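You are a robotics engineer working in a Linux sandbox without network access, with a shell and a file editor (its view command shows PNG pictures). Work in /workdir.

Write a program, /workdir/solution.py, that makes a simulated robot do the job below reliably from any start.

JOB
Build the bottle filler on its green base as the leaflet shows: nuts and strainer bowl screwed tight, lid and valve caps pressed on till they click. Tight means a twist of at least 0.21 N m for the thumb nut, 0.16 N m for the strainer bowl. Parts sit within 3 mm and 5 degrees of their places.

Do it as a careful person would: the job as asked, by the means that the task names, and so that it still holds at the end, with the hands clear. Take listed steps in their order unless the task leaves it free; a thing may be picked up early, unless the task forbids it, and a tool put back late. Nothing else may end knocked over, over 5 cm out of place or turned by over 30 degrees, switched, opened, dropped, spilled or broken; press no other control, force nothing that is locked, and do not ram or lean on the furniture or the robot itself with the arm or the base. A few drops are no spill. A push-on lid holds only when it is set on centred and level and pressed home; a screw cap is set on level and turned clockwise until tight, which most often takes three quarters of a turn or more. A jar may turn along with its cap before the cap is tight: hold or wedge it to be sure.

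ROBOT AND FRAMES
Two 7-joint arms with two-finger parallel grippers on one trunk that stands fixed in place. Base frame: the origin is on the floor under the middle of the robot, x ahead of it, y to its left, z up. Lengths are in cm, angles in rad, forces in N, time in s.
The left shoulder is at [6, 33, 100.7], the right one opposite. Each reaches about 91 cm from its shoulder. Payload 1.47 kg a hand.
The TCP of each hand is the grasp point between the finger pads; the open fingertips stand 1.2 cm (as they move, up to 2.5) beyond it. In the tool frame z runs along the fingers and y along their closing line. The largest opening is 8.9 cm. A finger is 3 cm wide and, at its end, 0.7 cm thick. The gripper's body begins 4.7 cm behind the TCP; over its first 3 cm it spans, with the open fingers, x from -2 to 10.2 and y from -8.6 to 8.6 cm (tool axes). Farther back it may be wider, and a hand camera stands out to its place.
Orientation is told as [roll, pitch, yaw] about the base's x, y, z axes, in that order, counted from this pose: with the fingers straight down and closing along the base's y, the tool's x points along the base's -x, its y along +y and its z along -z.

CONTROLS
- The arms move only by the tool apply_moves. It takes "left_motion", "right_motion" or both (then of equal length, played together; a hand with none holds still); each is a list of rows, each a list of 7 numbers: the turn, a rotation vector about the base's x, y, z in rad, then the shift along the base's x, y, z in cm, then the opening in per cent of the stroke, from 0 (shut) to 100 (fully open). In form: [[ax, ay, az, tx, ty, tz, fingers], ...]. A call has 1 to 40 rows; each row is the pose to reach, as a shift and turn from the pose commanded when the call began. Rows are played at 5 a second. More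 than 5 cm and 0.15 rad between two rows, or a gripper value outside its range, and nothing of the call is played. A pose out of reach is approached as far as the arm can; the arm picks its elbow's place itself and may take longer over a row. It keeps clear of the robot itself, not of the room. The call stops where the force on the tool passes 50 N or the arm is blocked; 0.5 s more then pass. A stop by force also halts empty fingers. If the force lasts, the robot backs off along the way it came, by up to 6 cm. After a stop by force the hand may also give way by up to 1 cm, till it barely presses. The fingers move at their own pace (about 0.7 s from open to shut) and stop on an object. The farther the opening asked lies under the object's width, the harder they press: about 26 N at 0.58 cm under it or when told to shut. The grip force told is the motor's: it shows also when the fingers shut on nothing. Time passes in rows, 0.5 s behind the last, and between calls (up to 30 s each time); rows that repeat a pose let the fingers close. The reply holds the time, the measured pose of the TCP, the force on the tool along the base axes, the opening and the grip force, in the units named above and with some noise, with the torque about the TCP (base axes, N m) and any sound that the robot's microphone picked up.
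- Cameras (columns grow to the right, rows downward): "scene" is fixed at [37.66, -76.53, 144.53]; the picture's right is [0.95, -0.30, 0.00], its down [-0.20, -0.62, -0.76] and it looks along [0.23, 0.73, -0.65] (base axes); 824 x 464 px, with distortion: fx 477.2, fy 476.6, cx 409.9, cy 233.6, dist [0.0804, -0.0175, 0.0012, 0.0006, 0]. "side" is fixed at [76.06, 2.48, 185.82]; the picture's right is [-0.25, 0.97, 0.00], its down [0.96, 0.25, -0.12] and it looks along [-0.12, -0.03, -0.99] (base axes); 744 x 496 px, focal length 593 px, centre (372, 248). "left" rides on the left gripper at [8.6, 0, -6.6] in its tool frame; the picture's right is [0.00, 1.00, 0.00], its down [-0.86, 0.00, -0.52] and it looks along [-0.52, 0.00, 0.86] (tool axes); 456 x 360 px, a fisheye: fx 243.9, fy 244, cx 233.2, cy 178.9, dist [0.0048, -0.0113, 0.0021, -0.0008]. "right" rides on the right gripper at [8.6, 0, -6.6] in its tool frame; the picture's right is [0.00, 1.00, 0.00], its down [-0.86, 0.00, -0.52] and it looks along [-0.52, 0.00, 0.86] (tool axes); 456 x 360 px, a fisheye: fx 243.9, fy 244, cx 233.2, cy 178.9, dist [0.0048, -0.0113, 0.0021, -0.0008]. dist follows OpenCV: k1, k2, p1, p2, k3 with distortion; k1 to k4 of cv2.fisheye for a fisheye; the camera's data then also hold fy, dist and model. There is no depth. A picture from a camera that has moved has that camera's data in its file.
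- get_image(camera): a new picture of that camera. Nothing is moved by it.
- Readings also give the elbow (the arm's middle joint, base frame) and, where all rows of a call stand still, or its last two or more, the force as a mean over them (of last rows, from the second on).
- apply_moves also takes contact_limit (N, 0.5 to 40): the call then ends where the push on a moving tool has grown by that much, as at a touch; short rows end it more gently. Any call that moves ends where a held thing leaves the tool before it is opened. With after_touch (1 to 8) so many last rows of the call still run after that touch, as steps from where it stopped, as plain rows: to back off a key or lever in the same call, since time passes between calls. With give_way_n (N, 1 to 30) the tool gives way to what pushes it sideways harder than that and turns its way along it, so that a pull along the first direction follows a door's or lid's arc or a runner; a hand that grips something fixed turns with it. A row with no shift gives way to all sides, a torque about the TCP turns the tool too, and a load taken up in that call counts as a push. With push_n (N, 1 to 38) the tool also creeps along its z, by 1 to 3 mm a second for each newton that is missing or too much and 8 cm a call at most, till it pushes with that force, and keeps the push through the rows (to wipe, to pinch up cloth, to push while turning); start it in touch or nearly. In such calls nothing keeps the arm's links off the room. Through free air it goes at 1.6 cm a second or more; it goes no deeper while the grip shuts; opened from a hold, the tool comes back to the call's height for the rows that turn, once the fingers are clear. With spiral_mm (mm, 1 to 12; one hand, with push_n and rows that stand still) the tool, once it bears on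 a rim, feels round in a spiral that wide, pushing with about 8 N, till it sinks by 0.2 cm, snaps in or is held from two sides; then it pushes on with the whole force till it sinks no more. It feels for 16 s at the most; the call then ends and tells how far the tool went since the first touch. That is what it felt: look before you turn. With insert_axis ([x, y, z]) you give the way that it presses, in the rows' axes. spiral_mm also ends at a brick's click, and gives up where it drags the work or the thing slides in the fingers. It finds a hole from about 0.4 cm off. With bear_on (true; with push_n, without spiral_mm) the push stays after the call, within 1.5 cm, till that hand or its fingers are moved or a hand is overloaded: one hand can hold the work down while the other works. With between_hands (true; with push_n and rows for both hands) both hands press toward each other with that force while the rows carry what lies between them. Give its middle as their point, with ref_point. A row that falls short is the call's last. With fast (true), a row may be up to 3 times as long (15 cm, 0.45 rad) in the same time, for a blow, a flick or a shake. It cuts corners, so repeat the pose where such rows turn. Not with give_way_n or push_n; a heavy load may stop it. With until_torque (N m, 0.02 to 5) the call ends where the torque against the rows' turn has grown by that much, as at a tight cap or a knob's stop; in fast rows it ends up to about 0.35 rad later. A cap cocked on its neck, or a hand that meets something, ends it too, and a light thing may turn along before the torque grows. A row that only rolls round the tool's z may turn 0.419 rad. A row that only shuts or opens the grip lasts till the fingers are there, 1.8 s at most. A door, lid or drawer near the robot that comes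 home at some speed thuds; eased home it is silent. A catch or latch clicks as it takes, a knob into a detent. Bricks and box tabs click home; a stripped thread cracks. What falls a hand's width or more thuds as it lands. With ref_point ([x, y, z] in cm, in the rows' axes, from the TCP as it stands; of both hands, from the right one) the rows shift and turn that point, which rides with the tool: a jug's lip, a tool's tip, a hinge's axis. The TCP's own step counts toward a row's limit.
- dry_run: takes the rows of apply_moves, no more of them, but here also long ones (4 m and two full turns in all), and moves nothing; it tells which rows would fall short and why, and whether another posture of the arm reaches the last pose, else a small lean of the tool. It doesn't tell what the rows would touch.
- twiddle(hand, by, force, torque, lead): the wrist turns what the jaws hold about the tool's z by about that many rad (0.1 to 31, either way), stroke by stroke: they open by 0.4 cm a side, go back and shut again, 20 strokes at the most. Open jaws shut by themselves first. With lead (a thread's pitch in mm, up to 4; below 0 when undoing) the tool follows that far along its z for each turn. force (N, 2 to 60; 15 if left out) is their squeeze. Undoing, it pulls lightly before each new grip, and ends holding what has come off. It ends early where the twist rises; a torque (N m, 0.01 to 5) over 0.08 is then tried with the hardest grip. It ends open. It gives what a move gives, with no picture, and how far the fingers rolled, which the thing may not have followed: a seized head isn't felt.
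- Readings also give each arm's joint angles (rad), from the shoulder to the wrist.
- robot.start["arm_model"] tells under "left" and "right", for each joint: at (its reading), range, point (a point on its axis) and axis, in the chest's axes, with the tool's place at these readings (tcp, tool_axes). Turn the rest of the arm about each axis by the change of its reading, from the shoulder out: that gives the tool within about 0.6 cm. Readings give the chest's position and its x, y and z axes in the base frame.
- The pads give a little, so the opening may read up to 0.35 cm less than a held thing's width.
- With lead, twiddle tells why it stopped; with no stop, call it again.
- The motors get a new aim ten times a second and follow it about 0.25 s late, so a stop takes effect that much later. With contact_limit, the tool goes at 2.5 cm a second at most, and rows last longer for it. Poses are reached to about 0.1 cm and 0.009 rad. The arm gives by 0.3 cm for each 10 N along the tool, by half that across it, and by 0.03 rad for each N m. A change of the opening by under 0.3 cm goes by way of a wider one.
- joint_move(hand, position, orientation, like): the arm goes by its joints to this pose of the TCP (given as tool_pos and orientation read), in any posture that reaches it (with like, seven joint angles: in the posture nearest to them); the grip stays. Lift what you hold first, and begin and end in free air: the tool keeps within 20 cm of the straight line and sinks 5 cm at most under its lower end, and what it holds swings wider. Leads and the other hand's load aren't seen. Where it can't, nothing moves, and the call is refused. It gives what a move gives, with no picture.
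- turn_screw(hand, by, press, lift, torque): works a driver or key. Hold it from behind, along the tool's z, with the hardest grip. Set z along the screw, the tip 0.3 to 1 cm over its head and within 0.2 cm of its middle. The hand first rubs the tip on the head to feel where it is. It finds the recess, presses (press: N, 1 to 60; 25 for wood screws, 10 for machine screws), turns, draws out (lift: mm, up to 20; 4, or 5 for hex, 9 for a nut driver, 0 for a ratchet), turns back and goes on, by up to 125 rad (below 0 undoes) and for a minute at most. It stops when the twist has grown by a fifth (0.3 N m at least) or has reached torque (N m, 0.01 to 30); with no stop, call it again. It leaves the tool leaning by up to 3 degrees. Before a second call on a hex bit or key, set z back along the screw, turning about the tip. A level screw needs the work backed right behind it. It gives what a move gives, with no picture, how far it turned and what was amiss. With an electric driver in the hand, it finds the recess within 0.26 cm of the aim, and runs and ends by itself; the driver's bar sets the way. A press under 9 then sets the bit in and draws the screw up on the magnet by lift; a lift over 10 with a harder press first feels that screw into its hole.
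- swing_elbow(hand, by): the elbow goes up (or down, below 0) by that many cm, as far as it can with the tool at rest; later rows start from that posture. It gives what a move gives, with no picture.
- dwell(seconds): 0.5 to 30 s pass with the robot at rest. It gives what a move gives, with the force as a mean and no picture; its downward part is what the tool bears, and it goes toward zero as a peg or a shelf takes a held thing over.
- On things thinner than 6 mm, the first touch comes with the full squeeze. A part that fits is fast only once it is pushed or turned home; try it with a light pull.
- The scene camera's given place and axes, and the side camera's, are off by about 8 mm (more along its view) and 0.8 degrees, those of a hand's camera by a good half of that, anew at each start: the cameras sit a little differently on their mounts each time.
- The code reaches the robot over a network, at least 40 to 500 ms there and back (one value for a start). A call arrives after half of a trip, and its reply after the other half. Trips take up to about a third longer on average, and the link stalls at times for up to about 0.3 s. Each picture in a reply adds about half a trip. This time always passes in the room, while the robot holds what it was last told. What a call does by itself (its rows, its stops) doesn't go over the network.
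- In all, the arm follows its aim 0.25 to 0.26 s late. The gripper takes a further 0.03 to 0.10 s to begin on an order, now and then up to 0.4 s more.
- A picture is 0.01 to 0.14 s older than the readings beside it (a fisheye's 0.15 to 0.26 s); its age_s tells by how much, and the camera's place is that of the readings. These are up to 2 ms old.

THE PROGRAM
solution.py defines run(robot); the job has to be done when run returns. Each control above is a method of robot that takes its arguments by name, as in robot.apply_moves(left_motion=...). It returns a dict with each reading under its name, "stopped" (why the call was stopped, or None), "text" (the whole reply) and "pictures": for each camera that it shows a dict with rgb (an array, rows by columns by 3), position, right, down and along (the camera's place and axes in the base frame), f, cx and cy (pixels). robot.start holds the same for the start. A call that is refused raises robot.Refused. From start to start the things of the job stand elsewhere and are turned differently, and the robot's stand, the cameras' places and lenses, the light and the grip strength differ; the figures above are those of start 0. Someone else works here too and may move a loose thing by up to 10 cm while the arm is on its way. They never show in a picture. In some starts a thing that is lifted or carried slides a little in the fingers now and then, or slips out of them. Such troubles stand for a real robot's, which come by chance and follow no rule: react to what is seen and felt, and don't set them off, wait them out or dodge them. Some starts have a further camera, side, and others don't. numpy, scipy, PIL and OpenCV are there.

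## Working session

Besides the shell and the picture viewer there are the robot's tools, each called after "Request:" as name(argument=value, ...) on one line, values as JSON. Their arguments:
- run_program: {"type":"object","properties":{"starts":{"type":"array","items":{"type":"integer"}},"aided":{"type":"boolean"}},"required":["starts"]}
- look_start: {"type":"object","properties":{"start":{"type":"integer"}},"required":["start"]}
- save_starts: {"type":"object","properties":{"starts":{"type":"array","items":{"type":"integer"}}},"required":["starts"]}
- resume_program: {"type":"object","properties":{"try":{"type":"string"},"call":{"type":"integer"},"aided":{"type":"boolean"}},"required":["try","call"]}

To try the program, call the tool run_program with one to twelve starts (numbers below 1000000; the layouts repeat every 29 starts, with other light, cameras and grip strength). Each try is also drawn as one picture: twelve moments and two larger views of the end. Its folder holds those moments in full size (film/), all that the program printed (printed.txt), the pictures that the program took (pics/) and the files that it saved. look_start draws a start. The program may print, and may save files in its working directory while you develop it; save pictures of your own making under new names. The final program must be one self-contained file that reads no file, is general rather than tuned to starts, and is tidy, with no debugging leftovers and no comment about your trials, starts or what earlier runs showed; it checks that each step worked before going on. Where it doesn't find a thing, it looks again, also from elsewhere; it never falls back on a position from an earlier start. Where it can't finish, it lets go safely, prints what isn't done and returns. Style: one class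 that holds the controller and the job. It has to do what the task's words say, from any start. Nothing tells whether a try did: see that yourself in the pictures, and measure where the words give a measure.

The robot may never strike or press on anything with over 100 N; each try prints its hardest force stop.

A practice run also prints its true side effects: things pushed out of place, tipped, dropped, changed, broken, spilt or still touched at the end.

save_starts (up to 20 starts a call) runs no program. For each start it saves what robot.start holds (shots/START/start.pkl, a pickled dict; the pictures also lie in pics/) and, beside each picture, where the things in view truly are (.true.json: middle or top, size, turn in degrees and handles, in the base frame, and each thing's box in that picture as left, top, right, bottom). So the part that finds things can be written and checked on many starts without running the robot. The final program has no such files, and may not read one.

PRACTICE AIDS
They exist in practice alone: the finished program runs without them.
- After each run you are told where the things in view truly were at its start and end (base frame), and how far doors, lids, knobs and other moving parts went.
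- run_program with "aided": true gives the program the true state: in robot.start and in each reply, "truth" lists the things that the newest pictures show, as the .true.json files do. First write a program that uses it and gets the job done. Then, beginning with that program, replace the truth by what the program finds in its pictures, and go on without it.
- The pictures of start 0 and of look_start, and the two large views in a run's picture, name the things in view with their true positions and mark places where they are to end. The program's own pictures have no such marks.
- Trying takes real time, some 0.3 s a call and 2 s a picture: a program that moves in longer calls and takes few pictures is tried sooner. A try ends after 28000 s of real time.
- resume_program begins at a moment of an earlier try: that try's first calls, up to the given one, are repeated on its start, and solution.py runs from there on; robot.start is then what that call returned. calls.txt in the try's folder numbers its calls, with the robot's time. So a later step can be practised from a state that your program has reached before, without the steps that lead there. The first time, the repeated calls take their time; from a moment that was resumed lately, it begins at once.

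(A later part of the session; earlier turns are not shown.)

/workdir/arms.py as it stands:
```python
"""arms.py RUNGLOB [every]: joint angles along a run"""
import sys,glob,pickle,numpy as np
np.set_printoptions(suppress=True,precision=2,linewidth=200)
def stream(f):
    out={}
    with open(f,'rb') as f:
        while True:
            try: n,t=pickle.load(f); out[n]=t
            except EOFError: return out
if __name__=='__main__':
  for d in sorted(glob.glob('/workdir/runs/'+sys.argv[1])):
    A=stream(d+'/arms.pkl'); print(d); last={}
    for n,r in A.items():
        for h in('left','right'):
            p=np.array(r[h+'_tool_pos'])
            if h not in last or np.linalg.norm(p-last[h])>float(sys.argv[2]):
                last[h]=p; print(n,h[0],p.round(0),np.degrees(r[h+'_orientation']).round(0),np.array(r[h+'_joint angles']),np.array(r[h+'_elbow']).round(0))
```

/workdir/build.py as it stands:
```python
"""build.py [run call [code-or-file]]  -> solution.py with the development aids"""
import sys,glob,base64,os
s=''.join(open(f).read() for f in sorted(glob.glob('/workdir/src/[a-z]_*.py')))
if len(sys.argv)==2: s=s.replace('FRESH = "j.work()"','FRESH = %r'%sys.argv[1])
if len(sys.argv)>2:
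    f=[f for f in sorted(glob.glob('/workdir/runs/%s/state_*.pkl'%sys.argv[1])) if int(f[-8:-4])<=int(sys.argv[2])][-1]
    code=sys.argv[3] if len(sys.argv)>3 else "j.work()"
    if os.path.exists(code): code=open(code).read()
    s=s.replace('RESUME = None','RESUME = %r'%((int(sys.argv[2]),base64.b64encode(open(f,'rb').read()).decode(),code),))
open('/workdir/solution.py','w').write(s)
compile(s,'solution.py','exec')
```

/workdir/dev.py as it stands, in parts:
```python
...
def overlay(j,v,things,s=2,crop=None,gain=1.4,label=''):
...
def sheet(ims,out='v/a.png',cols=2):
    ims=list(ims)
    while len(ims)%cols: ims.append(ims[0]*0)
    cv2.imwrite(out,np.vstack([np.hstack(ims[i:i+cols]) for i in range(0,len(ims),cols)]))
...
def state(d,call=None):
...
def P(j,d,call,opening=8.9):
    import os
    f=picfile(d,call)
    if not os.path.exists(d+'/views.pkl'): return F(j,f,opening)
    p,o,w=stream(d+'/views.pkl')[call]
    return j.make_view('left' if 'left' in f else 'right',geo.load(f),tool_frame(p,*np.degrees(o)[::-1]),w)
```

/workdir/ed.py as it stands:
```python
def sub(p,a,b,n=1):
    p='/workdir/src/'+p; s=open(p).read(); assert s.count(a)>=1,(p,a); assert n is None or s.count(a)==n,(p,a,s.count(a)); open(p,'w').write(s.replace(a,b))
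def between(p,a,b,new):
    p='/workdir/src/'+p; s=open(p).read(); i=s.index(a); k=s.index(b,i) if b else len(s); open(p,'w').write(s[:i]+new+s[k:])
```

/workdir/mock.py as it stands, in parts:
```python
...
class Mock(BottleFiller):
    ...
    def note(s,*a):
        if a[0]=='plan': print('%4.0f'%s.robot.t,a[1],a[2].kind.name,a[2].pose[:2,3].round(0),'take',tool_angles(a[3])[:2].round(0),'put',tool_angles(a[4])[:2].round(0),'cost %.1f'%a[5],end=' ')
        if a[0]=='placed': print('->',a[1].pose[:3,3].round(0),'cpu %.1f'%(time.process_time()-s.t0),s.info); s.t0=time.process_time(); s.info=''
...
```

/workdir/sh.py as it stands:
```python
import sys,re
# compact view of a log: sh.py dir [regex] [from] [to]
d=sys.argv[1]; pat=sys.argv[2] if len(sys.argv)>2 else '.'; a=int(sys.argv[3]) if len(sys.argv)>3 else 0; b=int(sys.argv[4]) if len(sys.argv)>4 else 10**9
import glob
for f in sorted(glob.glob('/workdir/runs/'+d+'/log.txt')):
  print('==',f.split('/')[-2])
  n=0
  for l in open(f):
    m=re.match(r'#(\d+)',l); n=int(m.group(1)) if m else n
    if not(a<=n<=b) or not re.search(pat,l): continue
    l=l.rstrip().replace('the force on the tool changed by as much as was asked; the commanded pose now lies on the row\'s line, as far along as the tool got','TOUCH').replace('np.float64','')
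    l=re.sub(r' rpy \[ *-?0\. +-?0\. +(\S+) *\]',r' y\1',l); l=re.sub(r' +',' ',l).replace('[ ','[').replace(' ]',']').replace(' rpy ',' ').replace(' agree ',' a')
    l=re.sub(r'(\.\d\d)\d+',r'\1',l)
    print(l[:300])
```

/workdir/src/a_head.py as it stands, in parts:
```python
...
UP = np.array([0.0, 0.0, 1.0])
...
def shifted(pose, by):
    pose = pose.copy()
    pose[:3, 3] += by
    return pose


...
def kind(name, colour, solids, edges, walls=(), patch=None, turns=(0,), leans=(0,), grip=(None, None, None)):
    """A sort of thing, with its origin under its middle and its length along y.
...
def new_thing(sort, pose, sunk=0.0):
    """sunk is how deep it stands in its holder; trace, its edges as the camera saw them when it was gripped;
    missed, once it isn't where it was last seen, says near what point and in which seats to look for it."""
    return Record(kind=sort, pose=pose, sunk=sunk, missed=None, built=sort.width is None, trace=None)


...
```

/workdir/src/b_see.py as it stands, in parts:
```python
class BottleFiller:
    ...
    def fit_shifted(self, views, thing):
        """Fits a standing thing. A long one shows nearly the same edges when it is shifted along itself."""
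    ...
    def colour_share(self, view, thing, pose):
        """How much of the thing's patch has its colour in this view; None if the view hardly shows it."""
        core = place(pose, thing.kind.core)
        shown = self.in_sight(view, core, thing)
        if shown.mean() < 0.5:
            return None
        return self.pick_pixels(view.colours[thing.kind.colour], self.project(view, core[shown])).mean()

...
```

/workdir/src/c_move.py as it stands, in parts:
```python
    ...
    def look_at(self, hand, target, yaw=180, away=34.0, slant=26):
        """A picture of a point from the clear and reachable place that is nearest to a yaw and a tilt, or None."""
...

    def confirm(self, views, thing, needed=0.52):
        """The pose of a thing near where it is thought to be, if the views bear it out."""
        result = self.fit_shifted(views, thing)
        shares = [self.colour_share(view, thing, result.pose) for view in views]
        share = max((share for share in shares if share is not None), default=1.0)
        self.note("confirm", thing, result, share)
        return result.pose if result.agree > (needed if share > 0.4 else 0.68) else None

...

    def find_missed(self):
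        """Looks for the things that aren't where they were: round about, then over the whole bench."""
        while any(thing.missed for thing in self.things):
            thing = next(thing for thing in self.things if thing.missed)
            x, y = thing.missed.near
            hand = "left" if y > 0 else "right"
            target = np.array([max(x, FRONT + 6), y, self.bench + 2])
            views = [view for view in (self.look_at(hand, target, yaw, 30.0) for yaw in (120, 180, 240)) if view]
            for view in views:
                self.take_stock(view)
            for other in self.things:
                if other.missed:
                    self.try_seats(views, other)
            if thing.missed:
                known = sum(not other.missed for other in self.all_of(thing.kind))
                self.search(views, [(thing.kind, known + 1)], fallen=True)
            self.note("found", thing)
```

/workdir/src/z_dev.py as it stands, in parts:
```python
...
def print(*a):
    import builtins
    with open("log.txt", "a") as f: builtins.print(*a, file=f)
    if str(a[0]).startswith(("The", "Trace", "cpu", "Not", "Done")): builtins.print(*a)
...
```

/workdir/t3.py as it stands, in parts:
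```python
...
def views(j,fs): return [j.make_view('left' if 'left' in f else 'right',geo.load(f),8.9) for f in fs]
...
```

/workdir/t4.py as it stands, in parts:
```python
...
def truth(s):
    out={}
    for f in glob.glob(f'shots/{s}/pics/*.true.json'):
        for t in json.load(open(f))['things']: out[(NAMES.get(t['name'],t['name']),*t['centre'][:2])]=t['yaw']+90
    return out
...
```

Request:
run_program(starts=[26,27], aided=true)

```text
start 26: the program ran to its end; ended at 767 s after 411 calls; force stops 0; side effects: none; picture: runs/023_start26/film.png
truly, at the start (base frame, cm): drip pan middle [55.9, 30.0, 74.9], turned -89.0 degrees; bottle nest middle [65.0, 31.3, 75.4], turned -91.0 degrees; sample bottle middle [76.2, 36.0, 78.1], turned -112.0 degrees; sample bottle middle [77.2, 28.8, 78.1], turned -85.0 degrees; sample bottle middle [78.0, 23.3, 78.1], turned -57.0 degrees; filler column middle [73.0, -22.5, 83.1], turned -90.0 degrees; filler column middle [73.0, -27.7, 83.1], turned -90.0 degrees; manifold middle [57.9, -2.7, 75.9], turned -82.0 degrees; filling spout middle [73.0, -32.7, 79.3], turned -90.0 degrees; filling spout middle [73.0, -37.5, 79.3], turned -90.0 degrees; filling spout middle [73.0, -42.3, 79.3], turned -90.0 degrees; strainer middle [56.1, -29.5, 75.9], turned -85.0 degrees; thumb nut middle [81.6, 14.5, 74.8], turned -126.0 degrees; thumb nut middle [84.7, -2.8, 74.8], turned -81.0 degrees; valve cap middle [67.1, -24.3, 75.0], turned -69.0 degrees; valve cap middle [63.0, -30.5, 75.0], turned -80.0 degrees
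truly, at the end (base frame, cm): drip pan middle [69.5, -2.5, 75.9], turned -90.0 degrees; bottle nest middle [69.4, -2.5, 76.8], turned -90.0 degrees; sample bottle middle [69.4, -8.1, 79.9], turned -142.0 degrees; sample bottle middle [79.2, 12.3, 75.5], turned 24.0 degrees; sample bottle middle [73.3, 9.5, 79.1], turned -46.0 degrees; filler column middle [69.5, -12.4, 83.5], turned -90.0 degrees; filler column middle [49.3, -6.7, 75.2], turned 167.0 degrees; manifold middle [58.0, -2.6, 75.9], turned -82.0 degrees; filling spout middle [73.0, -32.7, 79.3], turned -90.0 degrees; filling spout middle [73.0, -37.5, 79.3], turned -90.0 degrees; filling spout middle [73.0, -42.3, 79.3], turned -90.0 degrees; strainer middle [56.1, -29.5, 75.9], turned -85.0 degrees; thumb nut middle [81.7, 14.5, 74.8], turned -126.0 degrees; thumb nut middle [84.7, -2.8, 74.8], turned -81.0 degrees; valve cap middle [67.1, -24.3, 75.0], turned -69.0 degrees; valve cap middle [63.0, -30.5, 75.0], turned -80.0 degrees
The bottle slipped out of the fingers.
Trace 158 bottle y", line 1300, in install
    self.rearrange(loose[0], seat.hands[0], 0.5 * attempt)
    ~~~~~~~~~~~~~~^^^^^^^^^^^^^^^^^^^^^^^^^^^^^^^^^^^^^^^^
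  File "solution.py", line 1285, in rearrange
    raise RuntimeError("can't get hold of the " + thing.kind.name)
RuntimeError: can't get hold of the bottle

The bottle slipped out of the fingers.
Trace 271 bottle ^^^^^^^^^^^^^^^^^^^^^^^^^^^^^^^^^^^^^^^^^^^^^^^^^^^^^^^^^^^^^^^^^
                                depth, **options))
                                ^^^^^^^^^^^^^^^^^^
  File "solution.py", line 1302, in install
    raise RuntimeError("can't fit the " + sort.name)
RuntimeError: can't fit the bottle

Trace 271 fetching the nuts ile "solution.py", line 1375, in fetch_nuts
    if self.rearrange(nut, hand, 0.5 * attempt):
       ~~~~~~~~~~~~~~^^^^^^^^^^^^^^^^^^^^^^^^^^
  File "solution.py", line 1285, in rearrange
    raise RuntimeError("can't get hold of the " + thing.kind.name)
RuntimeError: can't get hold of the thumb nut

The column slipped out of the fingers.
Trace 387 column on.py", line 979, in find_missed
    self.search(views, [(thing.kind, known + 1)], fallen=True)
    ~~~~~~~~~~~^^^^^^^^^^^^^^^^^^^^^^^^^^^^^^^^^^^^^^^^^^^^^^^
  File "solution.py", line 910, in search
    raise RuntimeError("can't find the " + ", ".join(lacking))
RuntimeError: can't find the column

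cpu 140.795399193 sim 766.4 calls 411

start 27: the program ran to its end; ended at 1123 s after 659 calls; force stops 0; side effects: none; picture: runs/023_start27/film.png
truly, at the start (base frame, cm): drip pan middle [55.8, 29.0, 74.9], turned -86.0 degrees; bottle nest middle [67.4, 35.5, 75.4], turned -94.0 degrees; sample bottle middle [79.9, 37.5, 78.1], turned -107.0 degrees; sample bottle middle [78.3, 25.1, 78.1], turned -104.0 degrees; sample bottle middle [72.9, 24.1, 78.1], turned -95.0 degrees; filler column middle [73.0, -22.5, 83.1], turned -90.0 degrees; filler column middle [73.0, -27.7, 83.1], turned -90.0 degrees; manifold middle [57.4, -0.8, 75.9], turned -77.0 degrees; filling spout middle [73.0, -32.7, 79.3], turned -90.0 degrees; filling spout middle [73.0, -37.5, 79.3], turned -90.0 degrees; filling spout middle [73.0, -42.3, 79.3], turned -90.0 degrees; strainer middle [56.3, -31.5, 75.9], turned -113.0 degrees; thumb nut middle [78.3, 17.4, 74.8], turned -73.0 degrees; thumb nut middle [82.6, -1.6, 74.8], turned -66.0 degrees; valve cap middle [66.5, -25.1, 75.0], turned -69.0 degrees; valve cap middle [62.4, -31.0, 75.0], turned -89.0 degrees
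truly, at the end (base frame, cm): drip pan middle [69.5, -2.5, 75.9], turned -90.0 degrees; bottle nest middle [69.6, -2.5, 76.8], turned -90.0 degrees; sample bottle middle [69.6, -8.0, 79.9], turned -149.0 degrees; sample bottle middle [78.6, 5.6, 75.5], turned -122.0 degrees; sample bottle middle [69.3, 3.3, 80.0], turned -102.0 degrees; filler column middle [69.5, -12.4, 83.5], turned -180.0 degrees; filler column middle [65.1, -4.1, 79.0], turned 180.0 degrees; manifold middle [57.4, -0.8, 75.9], turned -78.0 degrees; filling spout middle [73.0, -32.7, 79.3], turned -90.0 degrees; filling spout middle [73.0, -37.5, 79.3], turned -90.0 degrees; filling spout middle [73.0, -42.3, 79.3], turned -90.0 degrees; strainer middle [56.3, -31.5, 75.9], turned -113.0 degrees; thumb nut middle [65.5, 25.5, 74.8], turned -74.0 degrees; thumb nut middle [65.2, -27.3, 75.7], turned -42.0 degrees; valve cap middle [66.9, -24.9, 75.0], turned -68.0 degrees; valve cap middle [62.5, -30.0, 75.0], turned -68.0 degrees
The bottle slipped out of the fingers.
Trace 279 bottle ^^^^^^^^^^^^^^^^^^^^^^^^^^^^^^^^^^^^^^^^^^^^^^^^^^^^^^^^^^^^^^^^^
                                depth, **options))
                                ^^^^^^^^^^^^^^^^^^
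  File "solution.py", line 1302, in install
    raise RuntimeError("can't fit the " + sort.name)
RuntimeError: can't fit the bottle

The bottle slipped out of the fingers.
The thumb nut slipped out of the fingers.
Trace 402 fetching the nuts ile "solution.py", line 1375, in fetch_nuts
    if self.rearrange(nut, hand, 0.5 * attempt):
       ~~~~~~~~~~~~~~^^^^^^^^^^^^^^^^^^^^^^^^^^
  File "solution.py", line 1285, in rearrange
    raise RuntimeError("can't get hold of the " + thing.kind.name)
RuntimeError: can't get hold of the thumb nut

The column slipped out of the fingers.
Trace 555 column on.py", line 979, in find_missed
    self.search(views, [(thing.kind, known + 1)], fallen=True)
    ~~~~~~~~~~~^^^^^^^^^^^^^^^^^^^^^^^^^^^^^^^^^^^^^^^^^^^^^^^
  File "solution.py", line 910, in search
    raise RuntimeError("can't find the " + ", ".join(lacking))
RuntimeError: can't find the column

cpu 170.946324246 sim 1122.8 calls 659
```

```bash
cd /workdir; python3 sh.py '023_start26' 'DROP|missed|found|plan|gripped|placed|confirm|stopped|reach' 122 230 | cut -c1-210
```

```text
== 023_start26
#128 > stopped in row 19 (left hand): TOUCH
#133 269s placed bottle [69.43 -8.07 75.77] y-0.1 {T[-0.03 -0.03 0.03] y-52 t0} [[69.45 -8.11 75.77] y-0.1 a0.80 n 112] [[69.45 -8.15 75.96] [0.1 0.3 -0.1] a0.86 n 112] [69.42 -8.02 75.77] y-0.1
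#133 269s plan left bottle [77.21 28.83 73.97] y0. {T[-0.01 -0.03 0.03] y5 t0} [77.13 28.97 79.66] ytr [120. 10. 0.] [69.34 -2.37 81.46] ytr [119.9 10. 0.] 7.53
#136 278s confirm bottle [77.21 28.83 73.97] y0. {T[-0.01 -0.03 0.03] y5 t0} [[77.19 28.76 73.97] y0. a0.83 n 151] 1.00
#141 286s gripped 3.00 27.40 bottle [77.19 28.76 73.97] y0. {T[0.01 0.04 0.03] y4 t0} [[77.18 28.82 73.95] [0.6 0.2 0.1] a0.83 n 109]
#144 292s DROPPED bottle [69.76 3.19 81.34] y-0.
#158 315s confirm bottle [77.19 28.76 73.97] y0. {T[0.81 -5.46 0.03] y33 t0} [[76.84 27.65 73.97] y0. a0.20 n 276] 0.04
#158 315s confirm bottle [69.43 -2.52 75.77] y-0.1 {T[-0.03 -5.58 0.03] y-52 t0} [[69.48 -2.05 75.77] y-0.1 a0.60 n 352] 0.00
#158 315s found bottle [77.54 15.91 75.47] [65.1 90. 0.] {T[-0.07 0.11 0.03] y114 t90}
#158 315s plan left bottle [78. 23.29 73.97] y0. {T[0. 0.01 0.03] y33 t0} [77.83 23.29 79.66] ytr [180. 10. 0.] [69.26 2.98 81.46] ytr [179.9 10. 0.] 7.05
#161 326s confirm bottle [78. 23.29 73.97] y0. {T[0. 0.01 0.03] y33 t0} [[77.97 23.27 73.97] y0. a0.83 n 151] 0.88
#166 335s gripped 2.90 27.90 bottle [77.97 23.27 73.97] y0. {T[0.03 0.03 0.03] y33 t0} [[77.93 23.26 73.9] [-0.1 0.4 0.1] a0.85 n 103]
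#169 341s DROPPED bottle [69.45 2.95 81.38] [-0.1 -0.1 -0.]
#180 356s confirm bottle [77.97 23.27 73.97] y0. {T[1.23 -10.97 -2.57] y114 t90} [[78.02 23.49 73.97] y0. a0.11 n 307] 0.00
#180 356s confirm bottle [69.43 2.98 75.77] y-0.1 {T[3.87 6.52 -0.77] y44 t0} [[69.33 3. 75.77] y-0.1 a0.70 n 284] 0.00
#180 356s found bottle [69.33 3. 75.77] y-0.1 {T[3.97 6.5 -0.77] y44 t0}
#180 356s plan left bottle [69.33 3. 75.77] y-0.1 {T[3.97 6.5 -0.77] y44 t0} [69.25 3.01 81.36] ytr [169.9 5. 0.] [69.35 2.98 81.36] ytr [179.9 5. 0.] 8.50
#183 367s confirm bottle [69.33 3. 75.77] y-0.1 {T[3.97 6.5 -0.77] y44 t0} [[69.76 2.81 75.77] y-0.1 a0.51 n 111] 0.17
#192 380s confirm bottle [69.33 3. 75.77] y-0.1 {T[3.97 6.5 -0.77] y44 t0} [[69.33 3. 75.77] y-0.1 a0.72 n 286] 0.00
#192 380s found bottle [69.33 3. 75.77] y-0.1 {T[3.97 6.5 -0.77] y44 t0}
#192 380s plan left bottle [69.33 3. 75.77] y-0.1 {T[3.97 6.5 -0.77] y44 t0} [69.16 3. 81.46] ytr [179.9 10. 0.] [69.27 2.95 81.46] ytr [189.9 10. 0.] 9.11
#195 391s confirm bottle [69.33 3. 75.77] y-0.1 {T[3.97 6.5 -0.77] y44 t0} [[69.79 3.08 75.77] y-0.1 a0.47 n 113] 0.20
#204 404s confirm bottle [69.33 3. 75.77] y-0.1 {T[3.97 6.5 -0.77] y44 t0} [[69.32 3.01 75.77] y-0.1 a0.71 n 289] 0.00
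#204 404s found bottle [69.32 3.01 75.77] y-0.1 {T[3.98 6.49 -0.77] y44 t0}
#204 404s plan left bottle [69.32 3.01 75.77] y-0.1 {T[3.98 6.49 -0.77] y44 t0} [69.18 3.09 81.46] ytr [149.9 10. 0.] [69.27 3.04 81.46] ytr [159.9 10. 0.] 9.70
#207 415s confirm bottle [69.32 3.01 75.77] y-0.1 {T[3.98 6.49 -0.77] y44 t0} [[69.77 2.86 75.77] y-0.1 a0.52 n 111] 0.15
#216 427s confirm bottle [69.32 3.01 75.77] y-0.1 {T[3.98 6.49 -0.77] y44 t0} [[69.3 2.96 75.77] y-0.1 a0.72 n 286] 0.00
#216 427s found bottle [69.3 2.96 75.77] y-0.1 {T[4. 6.54 -0.77] y44 t0}
#216 427s plan left bottle [69.3 2.96 75.77] y-0.1 {T[4. 6.54 -0.77] y44 t0} [69.2 2.84 81.46] ytr [229.9 10. 0.] [69.27 2.93 81.46] ytr [199.9 10. 0.] 9.60
#219 436s confirm bottle [69.3 2.96 75.77] y-0.1 {T[4. 6.54 -0.77] y44 t0} [[69.6 3.4 75.77] y-0.1 a0.50 n 111] 0.17
#228 450s confirm bottle [69.3 2.96 75.77] y-0.1 {T[4. 6.54 -0.77] y44 t0} [[69.29 2.99 75.77] y-0.1 a0.70 n 286] 0.00
#228 450s found bottle [69.29 2.99 75.77] y-0.1 {T[4.01 6.51 -0.77] y44 t0}
#228 450s plan left bottle [69.29 2.99 75.77] y-0.1 {T[4.01 6.51 -0.77] y44 t0} [69.23 3.04 81.36] ytr [139.9 5. 0.] [69.36 3.02 81.36] ytr [149.9 5. 0.] 9.72
```

```bash
cd /workdir; python3 sh.py '023_start27' 'DROP|missed|found|plan|gripped|placed|confirm|stopped|reach' 122 215 | cut -c1-210
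```

```text
== 023_start27
#131 > stopped in row 19 (left hand): TOUCH
#136 245s placed bottle [69.45 -8.1 75.82] y0.2 {T[-0.05 0. -0.02] y-47 t0} [[69.43 -8.1 75.82] y0.2 a0.83 n 112] [[69.47 -8.13 76.06] [0.3 0.3 0.2] a0.84 n 114] [69.46 -8.08 75.82] y0.2
#136 245s plan left bottle [78.38 25.07 74.02] y0. {T[-0.08 0.03 -0.02] y-14 t0} [78.22 25.1 79.71] ytr [170. 10. 0.] [69.36 -2.43 81.51] ytr [120.2 10. 0.] 7.59
#140 255s confirm bottle [78.38 25.07 74.02] y0. {T[-0.08 0.03 -0.02] y-14 t0} [[78.32 25.05 74.02] y0. a0.87 n 151] 0.80
#145 262s gripped 3.01 19.00 bottle [78.32 25.05 74.02] y0. {T[-0.02 0.05 -0.02] y-14 t0} [[78.27 25.1 73.92] [-0. -0.1 -0.1] a0.81 n 111]
#148 268s DROPPED bottle [70.56 0.05 81.5] [0.3 -0.2 -43.3] {T[-1.14 -8.15 -5.7] y-47 t0}
#165 293s confirm bottle [78.32 25.05 74.02] y0. {T[-5.42 -0.95 -0.02] y-5 t0} [[78.39 25.23 74.02] y0. a0.08 n 308] 0.00
#165 293s confirm bottle [69.44 -2.58 75.82] y0.2 {T[-0.04 -5.52 -0.02] y-47 t0} [[69.58 -2.24 75.82] y0.2 a0.70 n 340] 0.00
#165 293s found bottle [69.58 -2.24 75.82] y0.2 {T[-0.18 -5.86 -0.02] y-47 t0}
#165 293s plan right bottle [69.58 -2.24 75.82] y0.2 {T[-0.18 -5.86 -0.02] y-47 t0} [69.53 -2.3 81.41] ytr [230.2 5. -0.] [69.41 -2.65 81.41] ytr [250.2 5. 0.] 9.03
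#171 308s confirm bottle [69.58 -2.24 75.82] y0.2 {T[-0.18 -5.86 -0.02] y-47 t0} [[69.77 -2.03 75.82] y0.2 a0.54 n 111] 0.20
#183 326s confirm bottle [69.58 -2.24 75.82] y0.2 {T[-0.18 -5.86 -0.02] y-47 t0} [[69.49 -2.41 75.82] y0.2 a0.68 n 282] 0.00
#183 326s found bottle [69.49 -2.41 75.82] y0.2 {T[-0.09 -5.69 -0.02] y-47 t0}
#183 326s plan right bottle [69.49 -2.41 75.82] y0.2 {T[-0.09 -5.69 -0.02] y-47 t0} [69.43 -2.56 81.51] ytr [250.2 10. 0.] [69.41 -2.74 81.51] ytr [260.2 10. 0.] 9.37
#187 336s confirm bottle [69.49 -2.41 75.82] y0.2 {T[-0.09 -5.69 -0.02] y-47 t0} [[69.54 -1.98 75.82] y0.2 a0.50 n 112] 0.12
#187 336s missed bottle [69.49 -2.41 75.82] y0.2 {T[-0.09 -5.69 -0.02] y-47 t0} 0.20
#199 355s confirm bottle [69.49 -2.41 75.82] y0.2 {T[-0.09 -5.69 -0.02] y-47 t0} [[69.49 -2.43 75.82] y0.2 a0.70 n 286] 0.00
#199 355s found bottle [69.49 -2.43 75.82] y0.2 {T[-0.09 -5.67 -0.02] y-47 t0}
#199 355s plan right bottle [69.49 -2.43 75.82] y0.2 {T[-0.09 -5.67 -0.02] y-47 t0} [69.45 -2.5 81.41] ytr [240.2 5. 0.] [69.4 -2.65 81.41] ytr [240.2 5. 0.] 9.78
#203 366s confirm bottle [69.49 -2.43 75.82] y0.2 {T[-0.09 -5.67 -0.02] y-47 t0} [[69.79 -2.11 75.82] y0.2 a0.59 n 111] 0.17
#215 385s confirm bottle [69.49 -2.43 75.82] y0.2 {T[-0.09 -5.67 -0.02] y-47 t0} [[69.49 -2.51 75.82] y0.2 a0.69 n 283] 0.00
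#215 385s found bottle [69.49 -2.51 75.82] y0.2 {T[-0.09 -5.59 -0.02] y-47 t0}
#215 385s plan right bottle [69.49 -2.51 75.82] y0.2 {T[-0.09 -5.59 -0.02] y-47 t0} [69.46 -2.59 81.41] ytr [250.2 5. 0.] [69.4 -2.65 81.41] ytr [240.2 5. 0.] 10.17
```

```bash
cd /workdir; grep -l "slipped" runs/0{0,1}*/log.txt runs/022*/log.txt; for r in $(grep -l "slipped" runs/0{0,1}*/log.txt runs/022*/log.txt); do echo $r; grep -B4 -A1 -m1 "^The .* slipped" $r | cut -c1-260; done
```

```text
runs/016_start13/log.txt
runs/016_start15/log.txt
runs/017_start16/log.txt
runs/022_start25/log.txt
runs/016_start13/log.txt
#209 368s plan right column [ 72.94 -22.42  74.55] rpy [0.  0.  0.1] {T[ 0.06 -0.08  0.05] y0 t0} [ 72.86 -22.42  87.76] ytr [180.1   5.    0. ] [ 69.35 -12.46  88.16] ytr [180.   5.   0.] 5.13
#212 373s confirm column [ 72.94 -22.42  74.55] rpy [0.  0.  0.1] {T[ 0.06 -0.08  0.05] y0 t0} [[ 72.93 -22.49  74.55] rpy [ 0.   0.  -0.4] agree 0.83 n 109] 0.74
#212 373s pick right column [ 72.93 -22.49  74.55] rpy [ 0.   0.  -0.4] {T[ 0.07 -0.01  0.05] y0 t0} [ 72.81 -22.38  95.11] ytr [180.   5.   0.]
#217 381s gripped 2.52 column [ 72.93 -22.43  74.55] rpy [ 0.   0.  -0.5] {T[ 0.07 -0.07  0.05] y0 t0} [[ 73.16 -22.49  74.36] rpy [ 0.  -1.8 -0.5] agree 0.94 n 65]
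The column slipped out of the fingers.
#218 382s slipped column [ 72.86 -22.47  79.28] rpy [-0.1 -0.1 -0.5] {T[ 0.15 -0.05 -4.68] y0 t0}
runs/016_start15/log.txt
#244 461s down manifold [68.02  0.26 92.39] rpy [-0.3  2.8 -0.6] {T[ 0.19 -0.07 -0.99] y0 t6} [-0.29  2.84 -0.49 -1.45 -0.81  4.43] [-9.5, 1.3, -3.5]
#245 461s held manifold [68.02  0.26 92.39] rpy [-0.3  2.8 -0.6] {T[-0.11 -0.07 -1.79] y0 t6} 3.60 [ 0.   -0.17  0.    0.08 -0.01 -0.12] 0.20
#247 463s held manifold [67.99  0.15 92.64] rpy [-0.5  2.7 -0.6] {T[-0.08 -0.06 -1.74] y0 t6} 3.60 [-0.   -6.46 -0.   -0.37 -0.    0.86] 0.52
#248   > stopped in row 3 (left hand): the held thing left the tool; the commanded pose is now the measured one
The manifold slipped out of the fingers.
#248 465s slipped manifold [69.86  0.8  94.37] rpy [-0.9 -0.5 -0.2] {T[-1.84 -0.73 -3.47] y0 t6}
runs/017_start16/log.txt
#75 151s plan left bottle nest [65.17 33.54 73.97] rpy [0.  0.  4.2] {T[-0.07 -0.04  0.03] y4 t0} [65.16 33.75 78.27] ytr [94.2 15.   0. ] [69.59 -2.22 79.67] ytr [90. 15.  0.] 9.53
#78 158s confirm bottle nest [65.17 33.54 73.97] rpy [0.  0.  4.2] {T[-0.07 -0.04  0.03] y4 t0} [[65.15 33.46 73.97] rpy [0. 0. 4.] agree 0.91 n 184] 1.00
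#78 158s pick left bottle nest [65.15 33.46 73.97] rpy [0. 0. 4.] {T[-0.05  0.04  0.03] y4 t0}
#83 165s gripped 4.79 bottle nest [65.28 33.47 73.97] rpy [0.  0.1 4.1] {T[-0.09  0.03  0.03] y4 t0} [[65.23 33.46 73.96] rpy [-0.4  0.1  4.1] agree 0.87 n 147]
The bottle nest slipped out of the fingers.
#84 167s slipped bottle nest [65.14 33.49 75.34] rpy [-0.   0.   4.1] {T[ 0.06  0.01 -1.34] y4 t0}
runs/022_start25/log.txt
#561 1553s confirm spout [ 73.01 -42.19  74.95] rpy [0. 0. 0.] {T[-0.01 -0.11  0.05] y0 t0} [[ 73.11 -42.26  74.95] rpy [0. 0. 0.] agree 0.88 n 85] 1.00
#561 1553s pick right spout [ 73.11 -42.26  74.95] rpy [0. 0. 0.] {T[-0.11 -0.04  0.05] y0 t0}
#566 1561s gripped 2.60 24.20 spout [ 73.11 -42.26  74.95] rpy [0. 0. 0.] {T[-0.01 -0.04  0.05] y-3 t0} [[ 73.49 -42.12  74.96] rpy [ 1.8 -2.7 -0.3] agree 0.90 n 59]
#567   > stopped in row 8 (right hand): the held thing left the tool; the commanded pose is now the measured one
The spout slipped out of the fingers.
#567 1565s slipped spout [ 73.01 -42.43  82.52] rpy [-0.1 -0.  -0.3] {T[ 0.09  0.12 -7.52] y-3 t0}grep: runs/00*/log.txt: No such file or directory
grep: runs/00*/log.txt: No such file or directory
```

```bash
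cd /workdir; grep -n -i -B3 -A3 "left the tool" runs/01[0-5]*/log.txt runs/016_start1[014]/log.txt runs/016_start1/log.txt | cut -c1-250 | head -40; ls runs/015_start*/log.txt; grep -h "^#[0-9]* [0-9]*s held" runs/01[6-9]*/log.txt runs/022*/log.txt | python3 -c "
import sys,re,numpy as np
for l in sys.stdin:
    v=np.array(re.findall(r'\[([^\[\]]*)\] [\d.]+\$',l.strip())[0].split(),float)
    if np.abs(v[3:]).max()>.25 or abs(v[1])>2.5: print(re.sub(' +',' ',l.strip())[:200])
"
```

```text
runs/015_start0/log.txt
runs/015_start10/log.txt
runs/015_start2/log.txt
runs/015_start7/log.txt
#246 459s held manifold [69.21 0.8 87.93] rpy [ 3.9 -0.3 -0. ] {T[-0. -0.07 0.18] y0 t1} 3.60 [-0. 4. 0. 0.04 -0. -0.03] 0.90
#247 463s held manifold [67.99 0.15 92.64] rpy [-0.5 2.7 -0.6] {T[-0.08 -0.06 -1.74] y0 t6} 3.60 [-0. -6.46 -0. -0.37 -0. 0.86] 0.52
#283 547s held column [ 69.69 -12.54 74.84] rpy [ 0.9 -0.9 0.4] {T[-0.05 -0.03 0.17] y1 t2} 2.47 [ 0. -0.75 0. 0.1 -0. -0.31] 0.77
#308 591s held manifold [69.64 1.01 90.7 ] rpy [-0.4 -0.1 0.3] {T[0.06 0.08 0.1 ] y0 t5} 3.62 [-0. 4.87 0. 0.06 -0.01 -0. ] 0.94
#458 1277s held strainer [69.29 8.76 93.76] rpy [-0.4 0.4 50.1] {T[0.21 0.03 0.24] y56 t6} 4.36 [ 0. 3.7 0. 0.16 -0. 0.1 ] 0.92
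#634 1651s held valve cap [69.77 -7.85 91.56] rpy [-0.8 -0.7 70.3] {T[-0.05 -0.14 0.44] y81 t0} 2.91 [-0. -2.53 0. -0.1 0.02 -0.39] 0.91
#619 1410s held valve cap [69.84 -7.97 91.66] rpy [-0.8 -0.6 69.5] {T[-0.02 5.48 0.34] y11 t1} 2.96 [ 0. -1.48 -0. -0.03 0. -0.32] 0.95
#142 252s held bottle [69.48 -2.67 75.79] rpy [ 0. 0.1 -39.9] {T[ 0.02 -0.03 0.01] y-54 t0} 2.98 [-0. -1.7 0. 0.05 -0. -0.26] 0.71
#265 475s held column [ 69.79 -12.43 74.67] rpy [ 0.2 -0.7 -0.3] {T[-0.09 -0.04 0.33] y0 t1} 2.48 [ 0. -1.62 0. -0.39 -0. -0.13] 0.85
#290 516s held manifold [69.52 0.96 90.88] rpy [ 0. 0. -0.4] {T[0.08 0.04 0.02] y0 t5} 3.58 [ 0. 4.73 0. 0.08 -0. -0.01] 0.93
#481 1248s held lid [69.52 8.77 94.96] rpy [-0. -0.7 20. ] 5.78 [-0. -1.05 0. 0.12 0. -0.52] 0.90
#578 1444s held valve cap [69.83 3.09 91.42] rpy [-0.1 -0.7 49.5] {T[-0.12 -0.08 0.58] y63 t0} 2.98 [ 0. -0.32 -0. 0.11 0. -0.51] 0.81
#603 1491s held valve cap [69.85 -2.35 91.46] rpy [ 0.2 -0.8 29.6] {T[-0.14 5.36 0.54] y63 t0} 2.95 [-0. -0.91 0. -0.02 0. -0.52] 0.85
#628 1536s held valve cap [69.82 -7.89 91.5 ] rpy [-0. -0.7 39.7] {T[-0.11 -0.1 0.5 ] y16 t0} 2.98 [ 0. -4.17 -0. -0.14 0.01 -0.45] 0.88
#90 198s held bottle nest [69.31 -2.37 81.51] rpy [ -0.2 0.1 179.7] {T[-0.01 -0.03 -0.41] y180 t2} 4.79 [ 0. 1.42 -0. -0.02 0. 0.29] 0.72
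#208 431s held thumb nut [ 56.57 -44.68 77.29] rpy [ 0.1 -0. -10.1] {T[-0.07 0.08 -0.04] y16 t0} 3.00 [ 0. -2.64 -0. -0.08 -0. 0. ] 0.91
#292 595s held manifold [69.46 0.94 87.47] rpy [-0.4 0.2 -0.5] {T[-0.07 -3.25 1.03] y0 t20} 3.58 [-0. 19.24 0. 0.41 0.01 0.24] 0.78
#92 208s held drip pan [69.54 -0.11 78.17] rpy [-0.1 -0.2 0.2] {T[-0.04 0.01 -0.47] y0 t0} 5.59 [ 0. -0.93 0. -0.1 -0. 0.38] 0.96
#554 1536s held spout [69.46 -2.5 84.63] rpy [ 0.3 0.2 -9.8] {T[0.03 0.02 0.07] y-10 t3} 2.61 [-0. 2.42 -0. 0.32 0. 0.03] 0.86
#213 378s held thumb nut [ 65.43 -46.97 77.44] rpy [ -0.2 0. -10.1] {T[-0.03 -0.04 0.01] y-2 t0} 3.00 [ 0. -2.63 0. -0.09 -0. 0.01] 0.82
#103 182s held bottle nest [69.49 -2.58 75.97] rpy [-0.1 -0.3 -0.2] {T[0.02 0.18 0.13] y0 t5} 4.81 [ 0. -5.3 0. -0.19 0. -0.25] 0.90
```

```bash
cd /workdir; for f in runs/01[3-6]*/log.txt; do n=$(grep -c -i -E "thud|lost|slip|left the tool" $f); [ $n -gt 0 ] && echo $f $n; done; grep -n -B8 -A3 -m1 -i -E "thud" runs/015*/log.txt runs/016_start1[014]/log.txt | cut -c1-250 | head -40; grep -l "" runs/013*/* | head
```

```text
runs/016_start13/log.txt 2
runs/016_start15/log.txt 4
runs/013_start0/calls.txt
runs/013_start0/film.png
runs/013_start0/log.txt
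runs/013_start0/printed.txt
runs/013_start0/solution.py
runs/013_start0/state_0051.pkl
runs/013_start0/state_0070.pkl
runs/013_start0/state_0074.pkl
runs/013_start0/state_0093.pkl
runs/013_start0/state_0097.pkl
```

```bash
cd /workdir; grep -l -i -E "bottle.*t(8|9)[0-9]\}" runs/01*/log.txt; grep -l -i -E "slip|lost|drop" runs/0*/printed.txt; python3 sh.py '016_start15' '.' 225 245 | cut -c1-200 | tail -14; python3 - <<'E'
import glob,pickle
from arms import stream
for d in sorted(glob.glob('/workdir/runs/01*')):
    try: T=stream(d+'/truth.pkl')
    except Exception: continue
    for n,ts in T.items():
        b=[t for t in ts if (t.get('tilt') or 0)>60]
        if b: print(d,n,[(t['name'],t['centre']) for t in b]); break
E
```

```text
runs/016_start13/printed.txt
runs/016_start15/printed.txt
runs/017_start16/printed.txt
runs/022_start25/printed.txt
runs/023_start26/printed.txt
runs/023_start27/printed.txt
== 016_start15
#228 433s placed column [69.42 -12.39 74.96] y-0. {T[0.08 -0.01 0.04] y0 t0} [[69.48 -12.46 74.96] y0.3 a0.81 n 122] [[69.61 -12.6 74.7] [-0.6 -1.1 0.1] a0.92 n 122]
#228 433s plan left manifold [56.9 -1.85 73.96] y8.4 {T[0. -0.05 0.04] y8 t0} [56.85 -1.53 77.1] ytr [98.4 20. 0.] [69.47 1.39 91.1] ytr [89.9 20. 0.] 9.47
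#233 444s confirm manifold [56.9 -1.85 73.96] y8.4 {T[0. -0.05 0.04] y8 t0} [[56.93 -1.75 73.96] y8.4 a0.73 n 210] 0.71
#233 444s pick left manifold [56.93 -1.75 73.96] y8.4 {T[-0.03 -0.15 0.04] y8 t0} [56.84 -1.54 81.46] ytr [98.5 19.9 0.]
#238 451s gripped 3.60 manifold [57.08 -1.73 73.96] y8.6 {T[-0.08 -0.17 0.04] y9 t0} [[57.07 -1.7 73.96] [0.4 -0. 8.6] a0.66 n 129]
#242 458s held manifold [68.32 0.31 93.12] [-0.2 2. -0.2] {T[-0.09 -0.12 -1.72] y0 t6} 3.60 [-0. 0.38 -0. -0.05 0. 0.1] 0.22
#244 > stopped in row 4 (left hand): TOUCH
#244 461s down manifold [68.02 0.26 92.39] [-0.3 2.8 -0.6] {T[0.19 -0.07 -0.99] y0 t6} [-0.29 2.84 -0.49 -1.45 -0.81 4.43] [-9.5, 1.3, -3.5]
#245 461s held manifold [68.02 0.26 92.39] [-0.3 2.8 -0.6] {T[-0.11 -0.07 -1.79] y0 t6} 3.60 [0. -0.17 0. 0.08 -0.01 -0.12] 0.20
/workdir/runs/016_start15 251 [('manifold', [32.4, 5.1, 1.8])]
```

```bash
cd /workdir; cat > pv.py <<'E'
"""pv.py RUNDIR call call ... : pictures of these calls (nearest earlier get_image) with the model drawn in"""
from dev import *
d=glob.glob('/workdir/runs/'+sys.argv[1])[0]
V=sorted(stream(d+'/views.pkl'))
ims=[]
for a in sys.argv[2:]:
    n=max(v for v in V if v<=int(a.rstrip('m'))); j=state(d,n+12); v=P(j,d,n)
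    ims.append(overlay(j,v,[t for t in j.things if not t.missed and t.kind.width] if a.endswith('m') else [],s=1.4,gain=1.2,label=str(n)))
sheet(ims,cols=min(3,len(ims)))
E
python3 pv.py 023_start26 152 155 158 174 177 180
```

```text
(no output)
```

View /workdir/v/a.png

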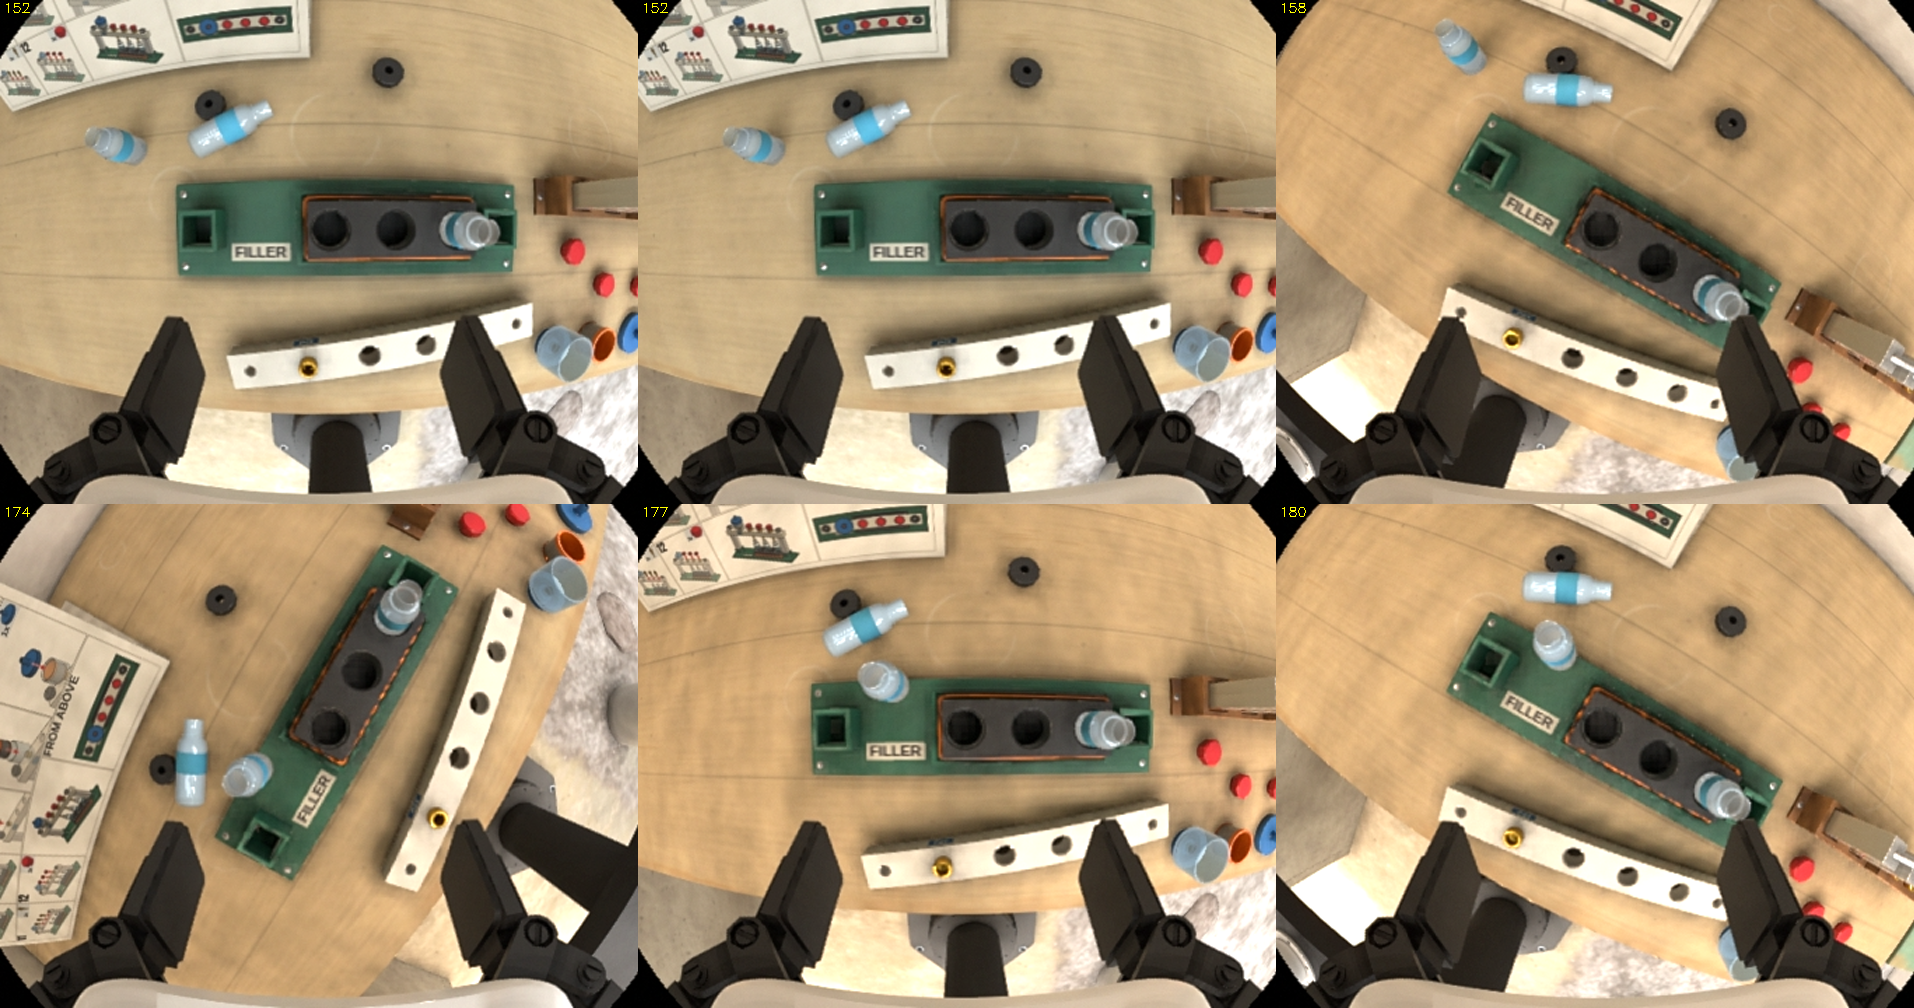

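```bash
cd /workdir; python3 - <<'E'
from ed import *
between('c_move.py','    def confirm(','    def find_missed(','''    def confirm(self, views, thing, by_edges_alone=0.72):
        """The pose of a thing near where it is thought to be, if edges and colour bear it out."""
        result = self.fit_shifted(views, thing)
        shares = [self.colour_share(view, thing, result.pose) for view in views]
        share = max((share for share in shares if share is not None), default=None)
        self.note("confirm", thing, result, share)
        return result.pose if result.agree > (0.52 if share is None or share > 0.35 else by_edges_alone) else None

    def try_seats(self, views, thing):
        """Looks whether a missed thing stands in one of the seats where it may be."""
        for seat in thing.missed.seats:
            pose = self.confirm(views, new_thing(thing.kind, shifted(seat.pose, -seat.drop * UP)), 1.0)
            if pose is not None:
                thing.pose, thing.sunk, thing.missed = pose, seat.depth + seat.drop, None
                return

''')
sub('c_move.py','''            views = [view for view in (self.look_at(hand, target, yaw, 30.0) for yaw in (120, 180, 240)) if view]
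''','''            views = [self.look_at(hand, target, yaw, 28.0, slant) for yaw, slant in ((120, 45), (180, 25), (240, 45))]
            views = [view for view in views if view]
''')
E
grep -h "confirm" runs/01[6-9]*/log.txt runs/022*/log.txt | awk '{print $NF, $3,$4,$1}' | sort -n | head -30 | tr '\n' ';'
```

```text
0.00 confirm strainer #307;0.00 confirm strainer #307;0.00 confirm thumb #300;0.00 confirm thumb #309;0.10 confirm manifold #307;0.37 confirm drip #78;0.41 confirm drip #63;0.45 confirm thumb #348;0.46 confirm column #216;0.47 confirm column #192;0.52 confirm bottle #101;0.52 confirm manifold #272;0.62 confirm manifold #268;0.62 confirm manifold #293;0.66 confirm valve #517;0.69 confirm column #245;0.71 confirm column #214;0.71 confirm manifold #233;0.71 confirm manifold #270;0.72 confirm bottle #113;0.72 confirm valve #596;0.74 confirm bottle #147;0.74 confirm bottle #95;0.74 confirm column #212;0.74 confirm manifold #237;0.76 confirm bottle #115;0.76 confirm bottle #140;0.76 confirm manifold #284;0.77 confirm bottle #131;0.77 confirm bottle #132;
```

```bash
cd /workdir; python3 - <<'E'
from ed import *
sub('c_move.py','by_edges_alone=0.72','by_edges_alone=0.68')
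sub('c_move.py','default=None)\n        self.note("confirm"','default=0.0)\n        self.note("confirm"')
sub('c_move.py','(0.52 if share is None or share > 0.35 else','(0.52 if share > 0.35 else')
E
python3 build.py
```

```text
(no output)
```

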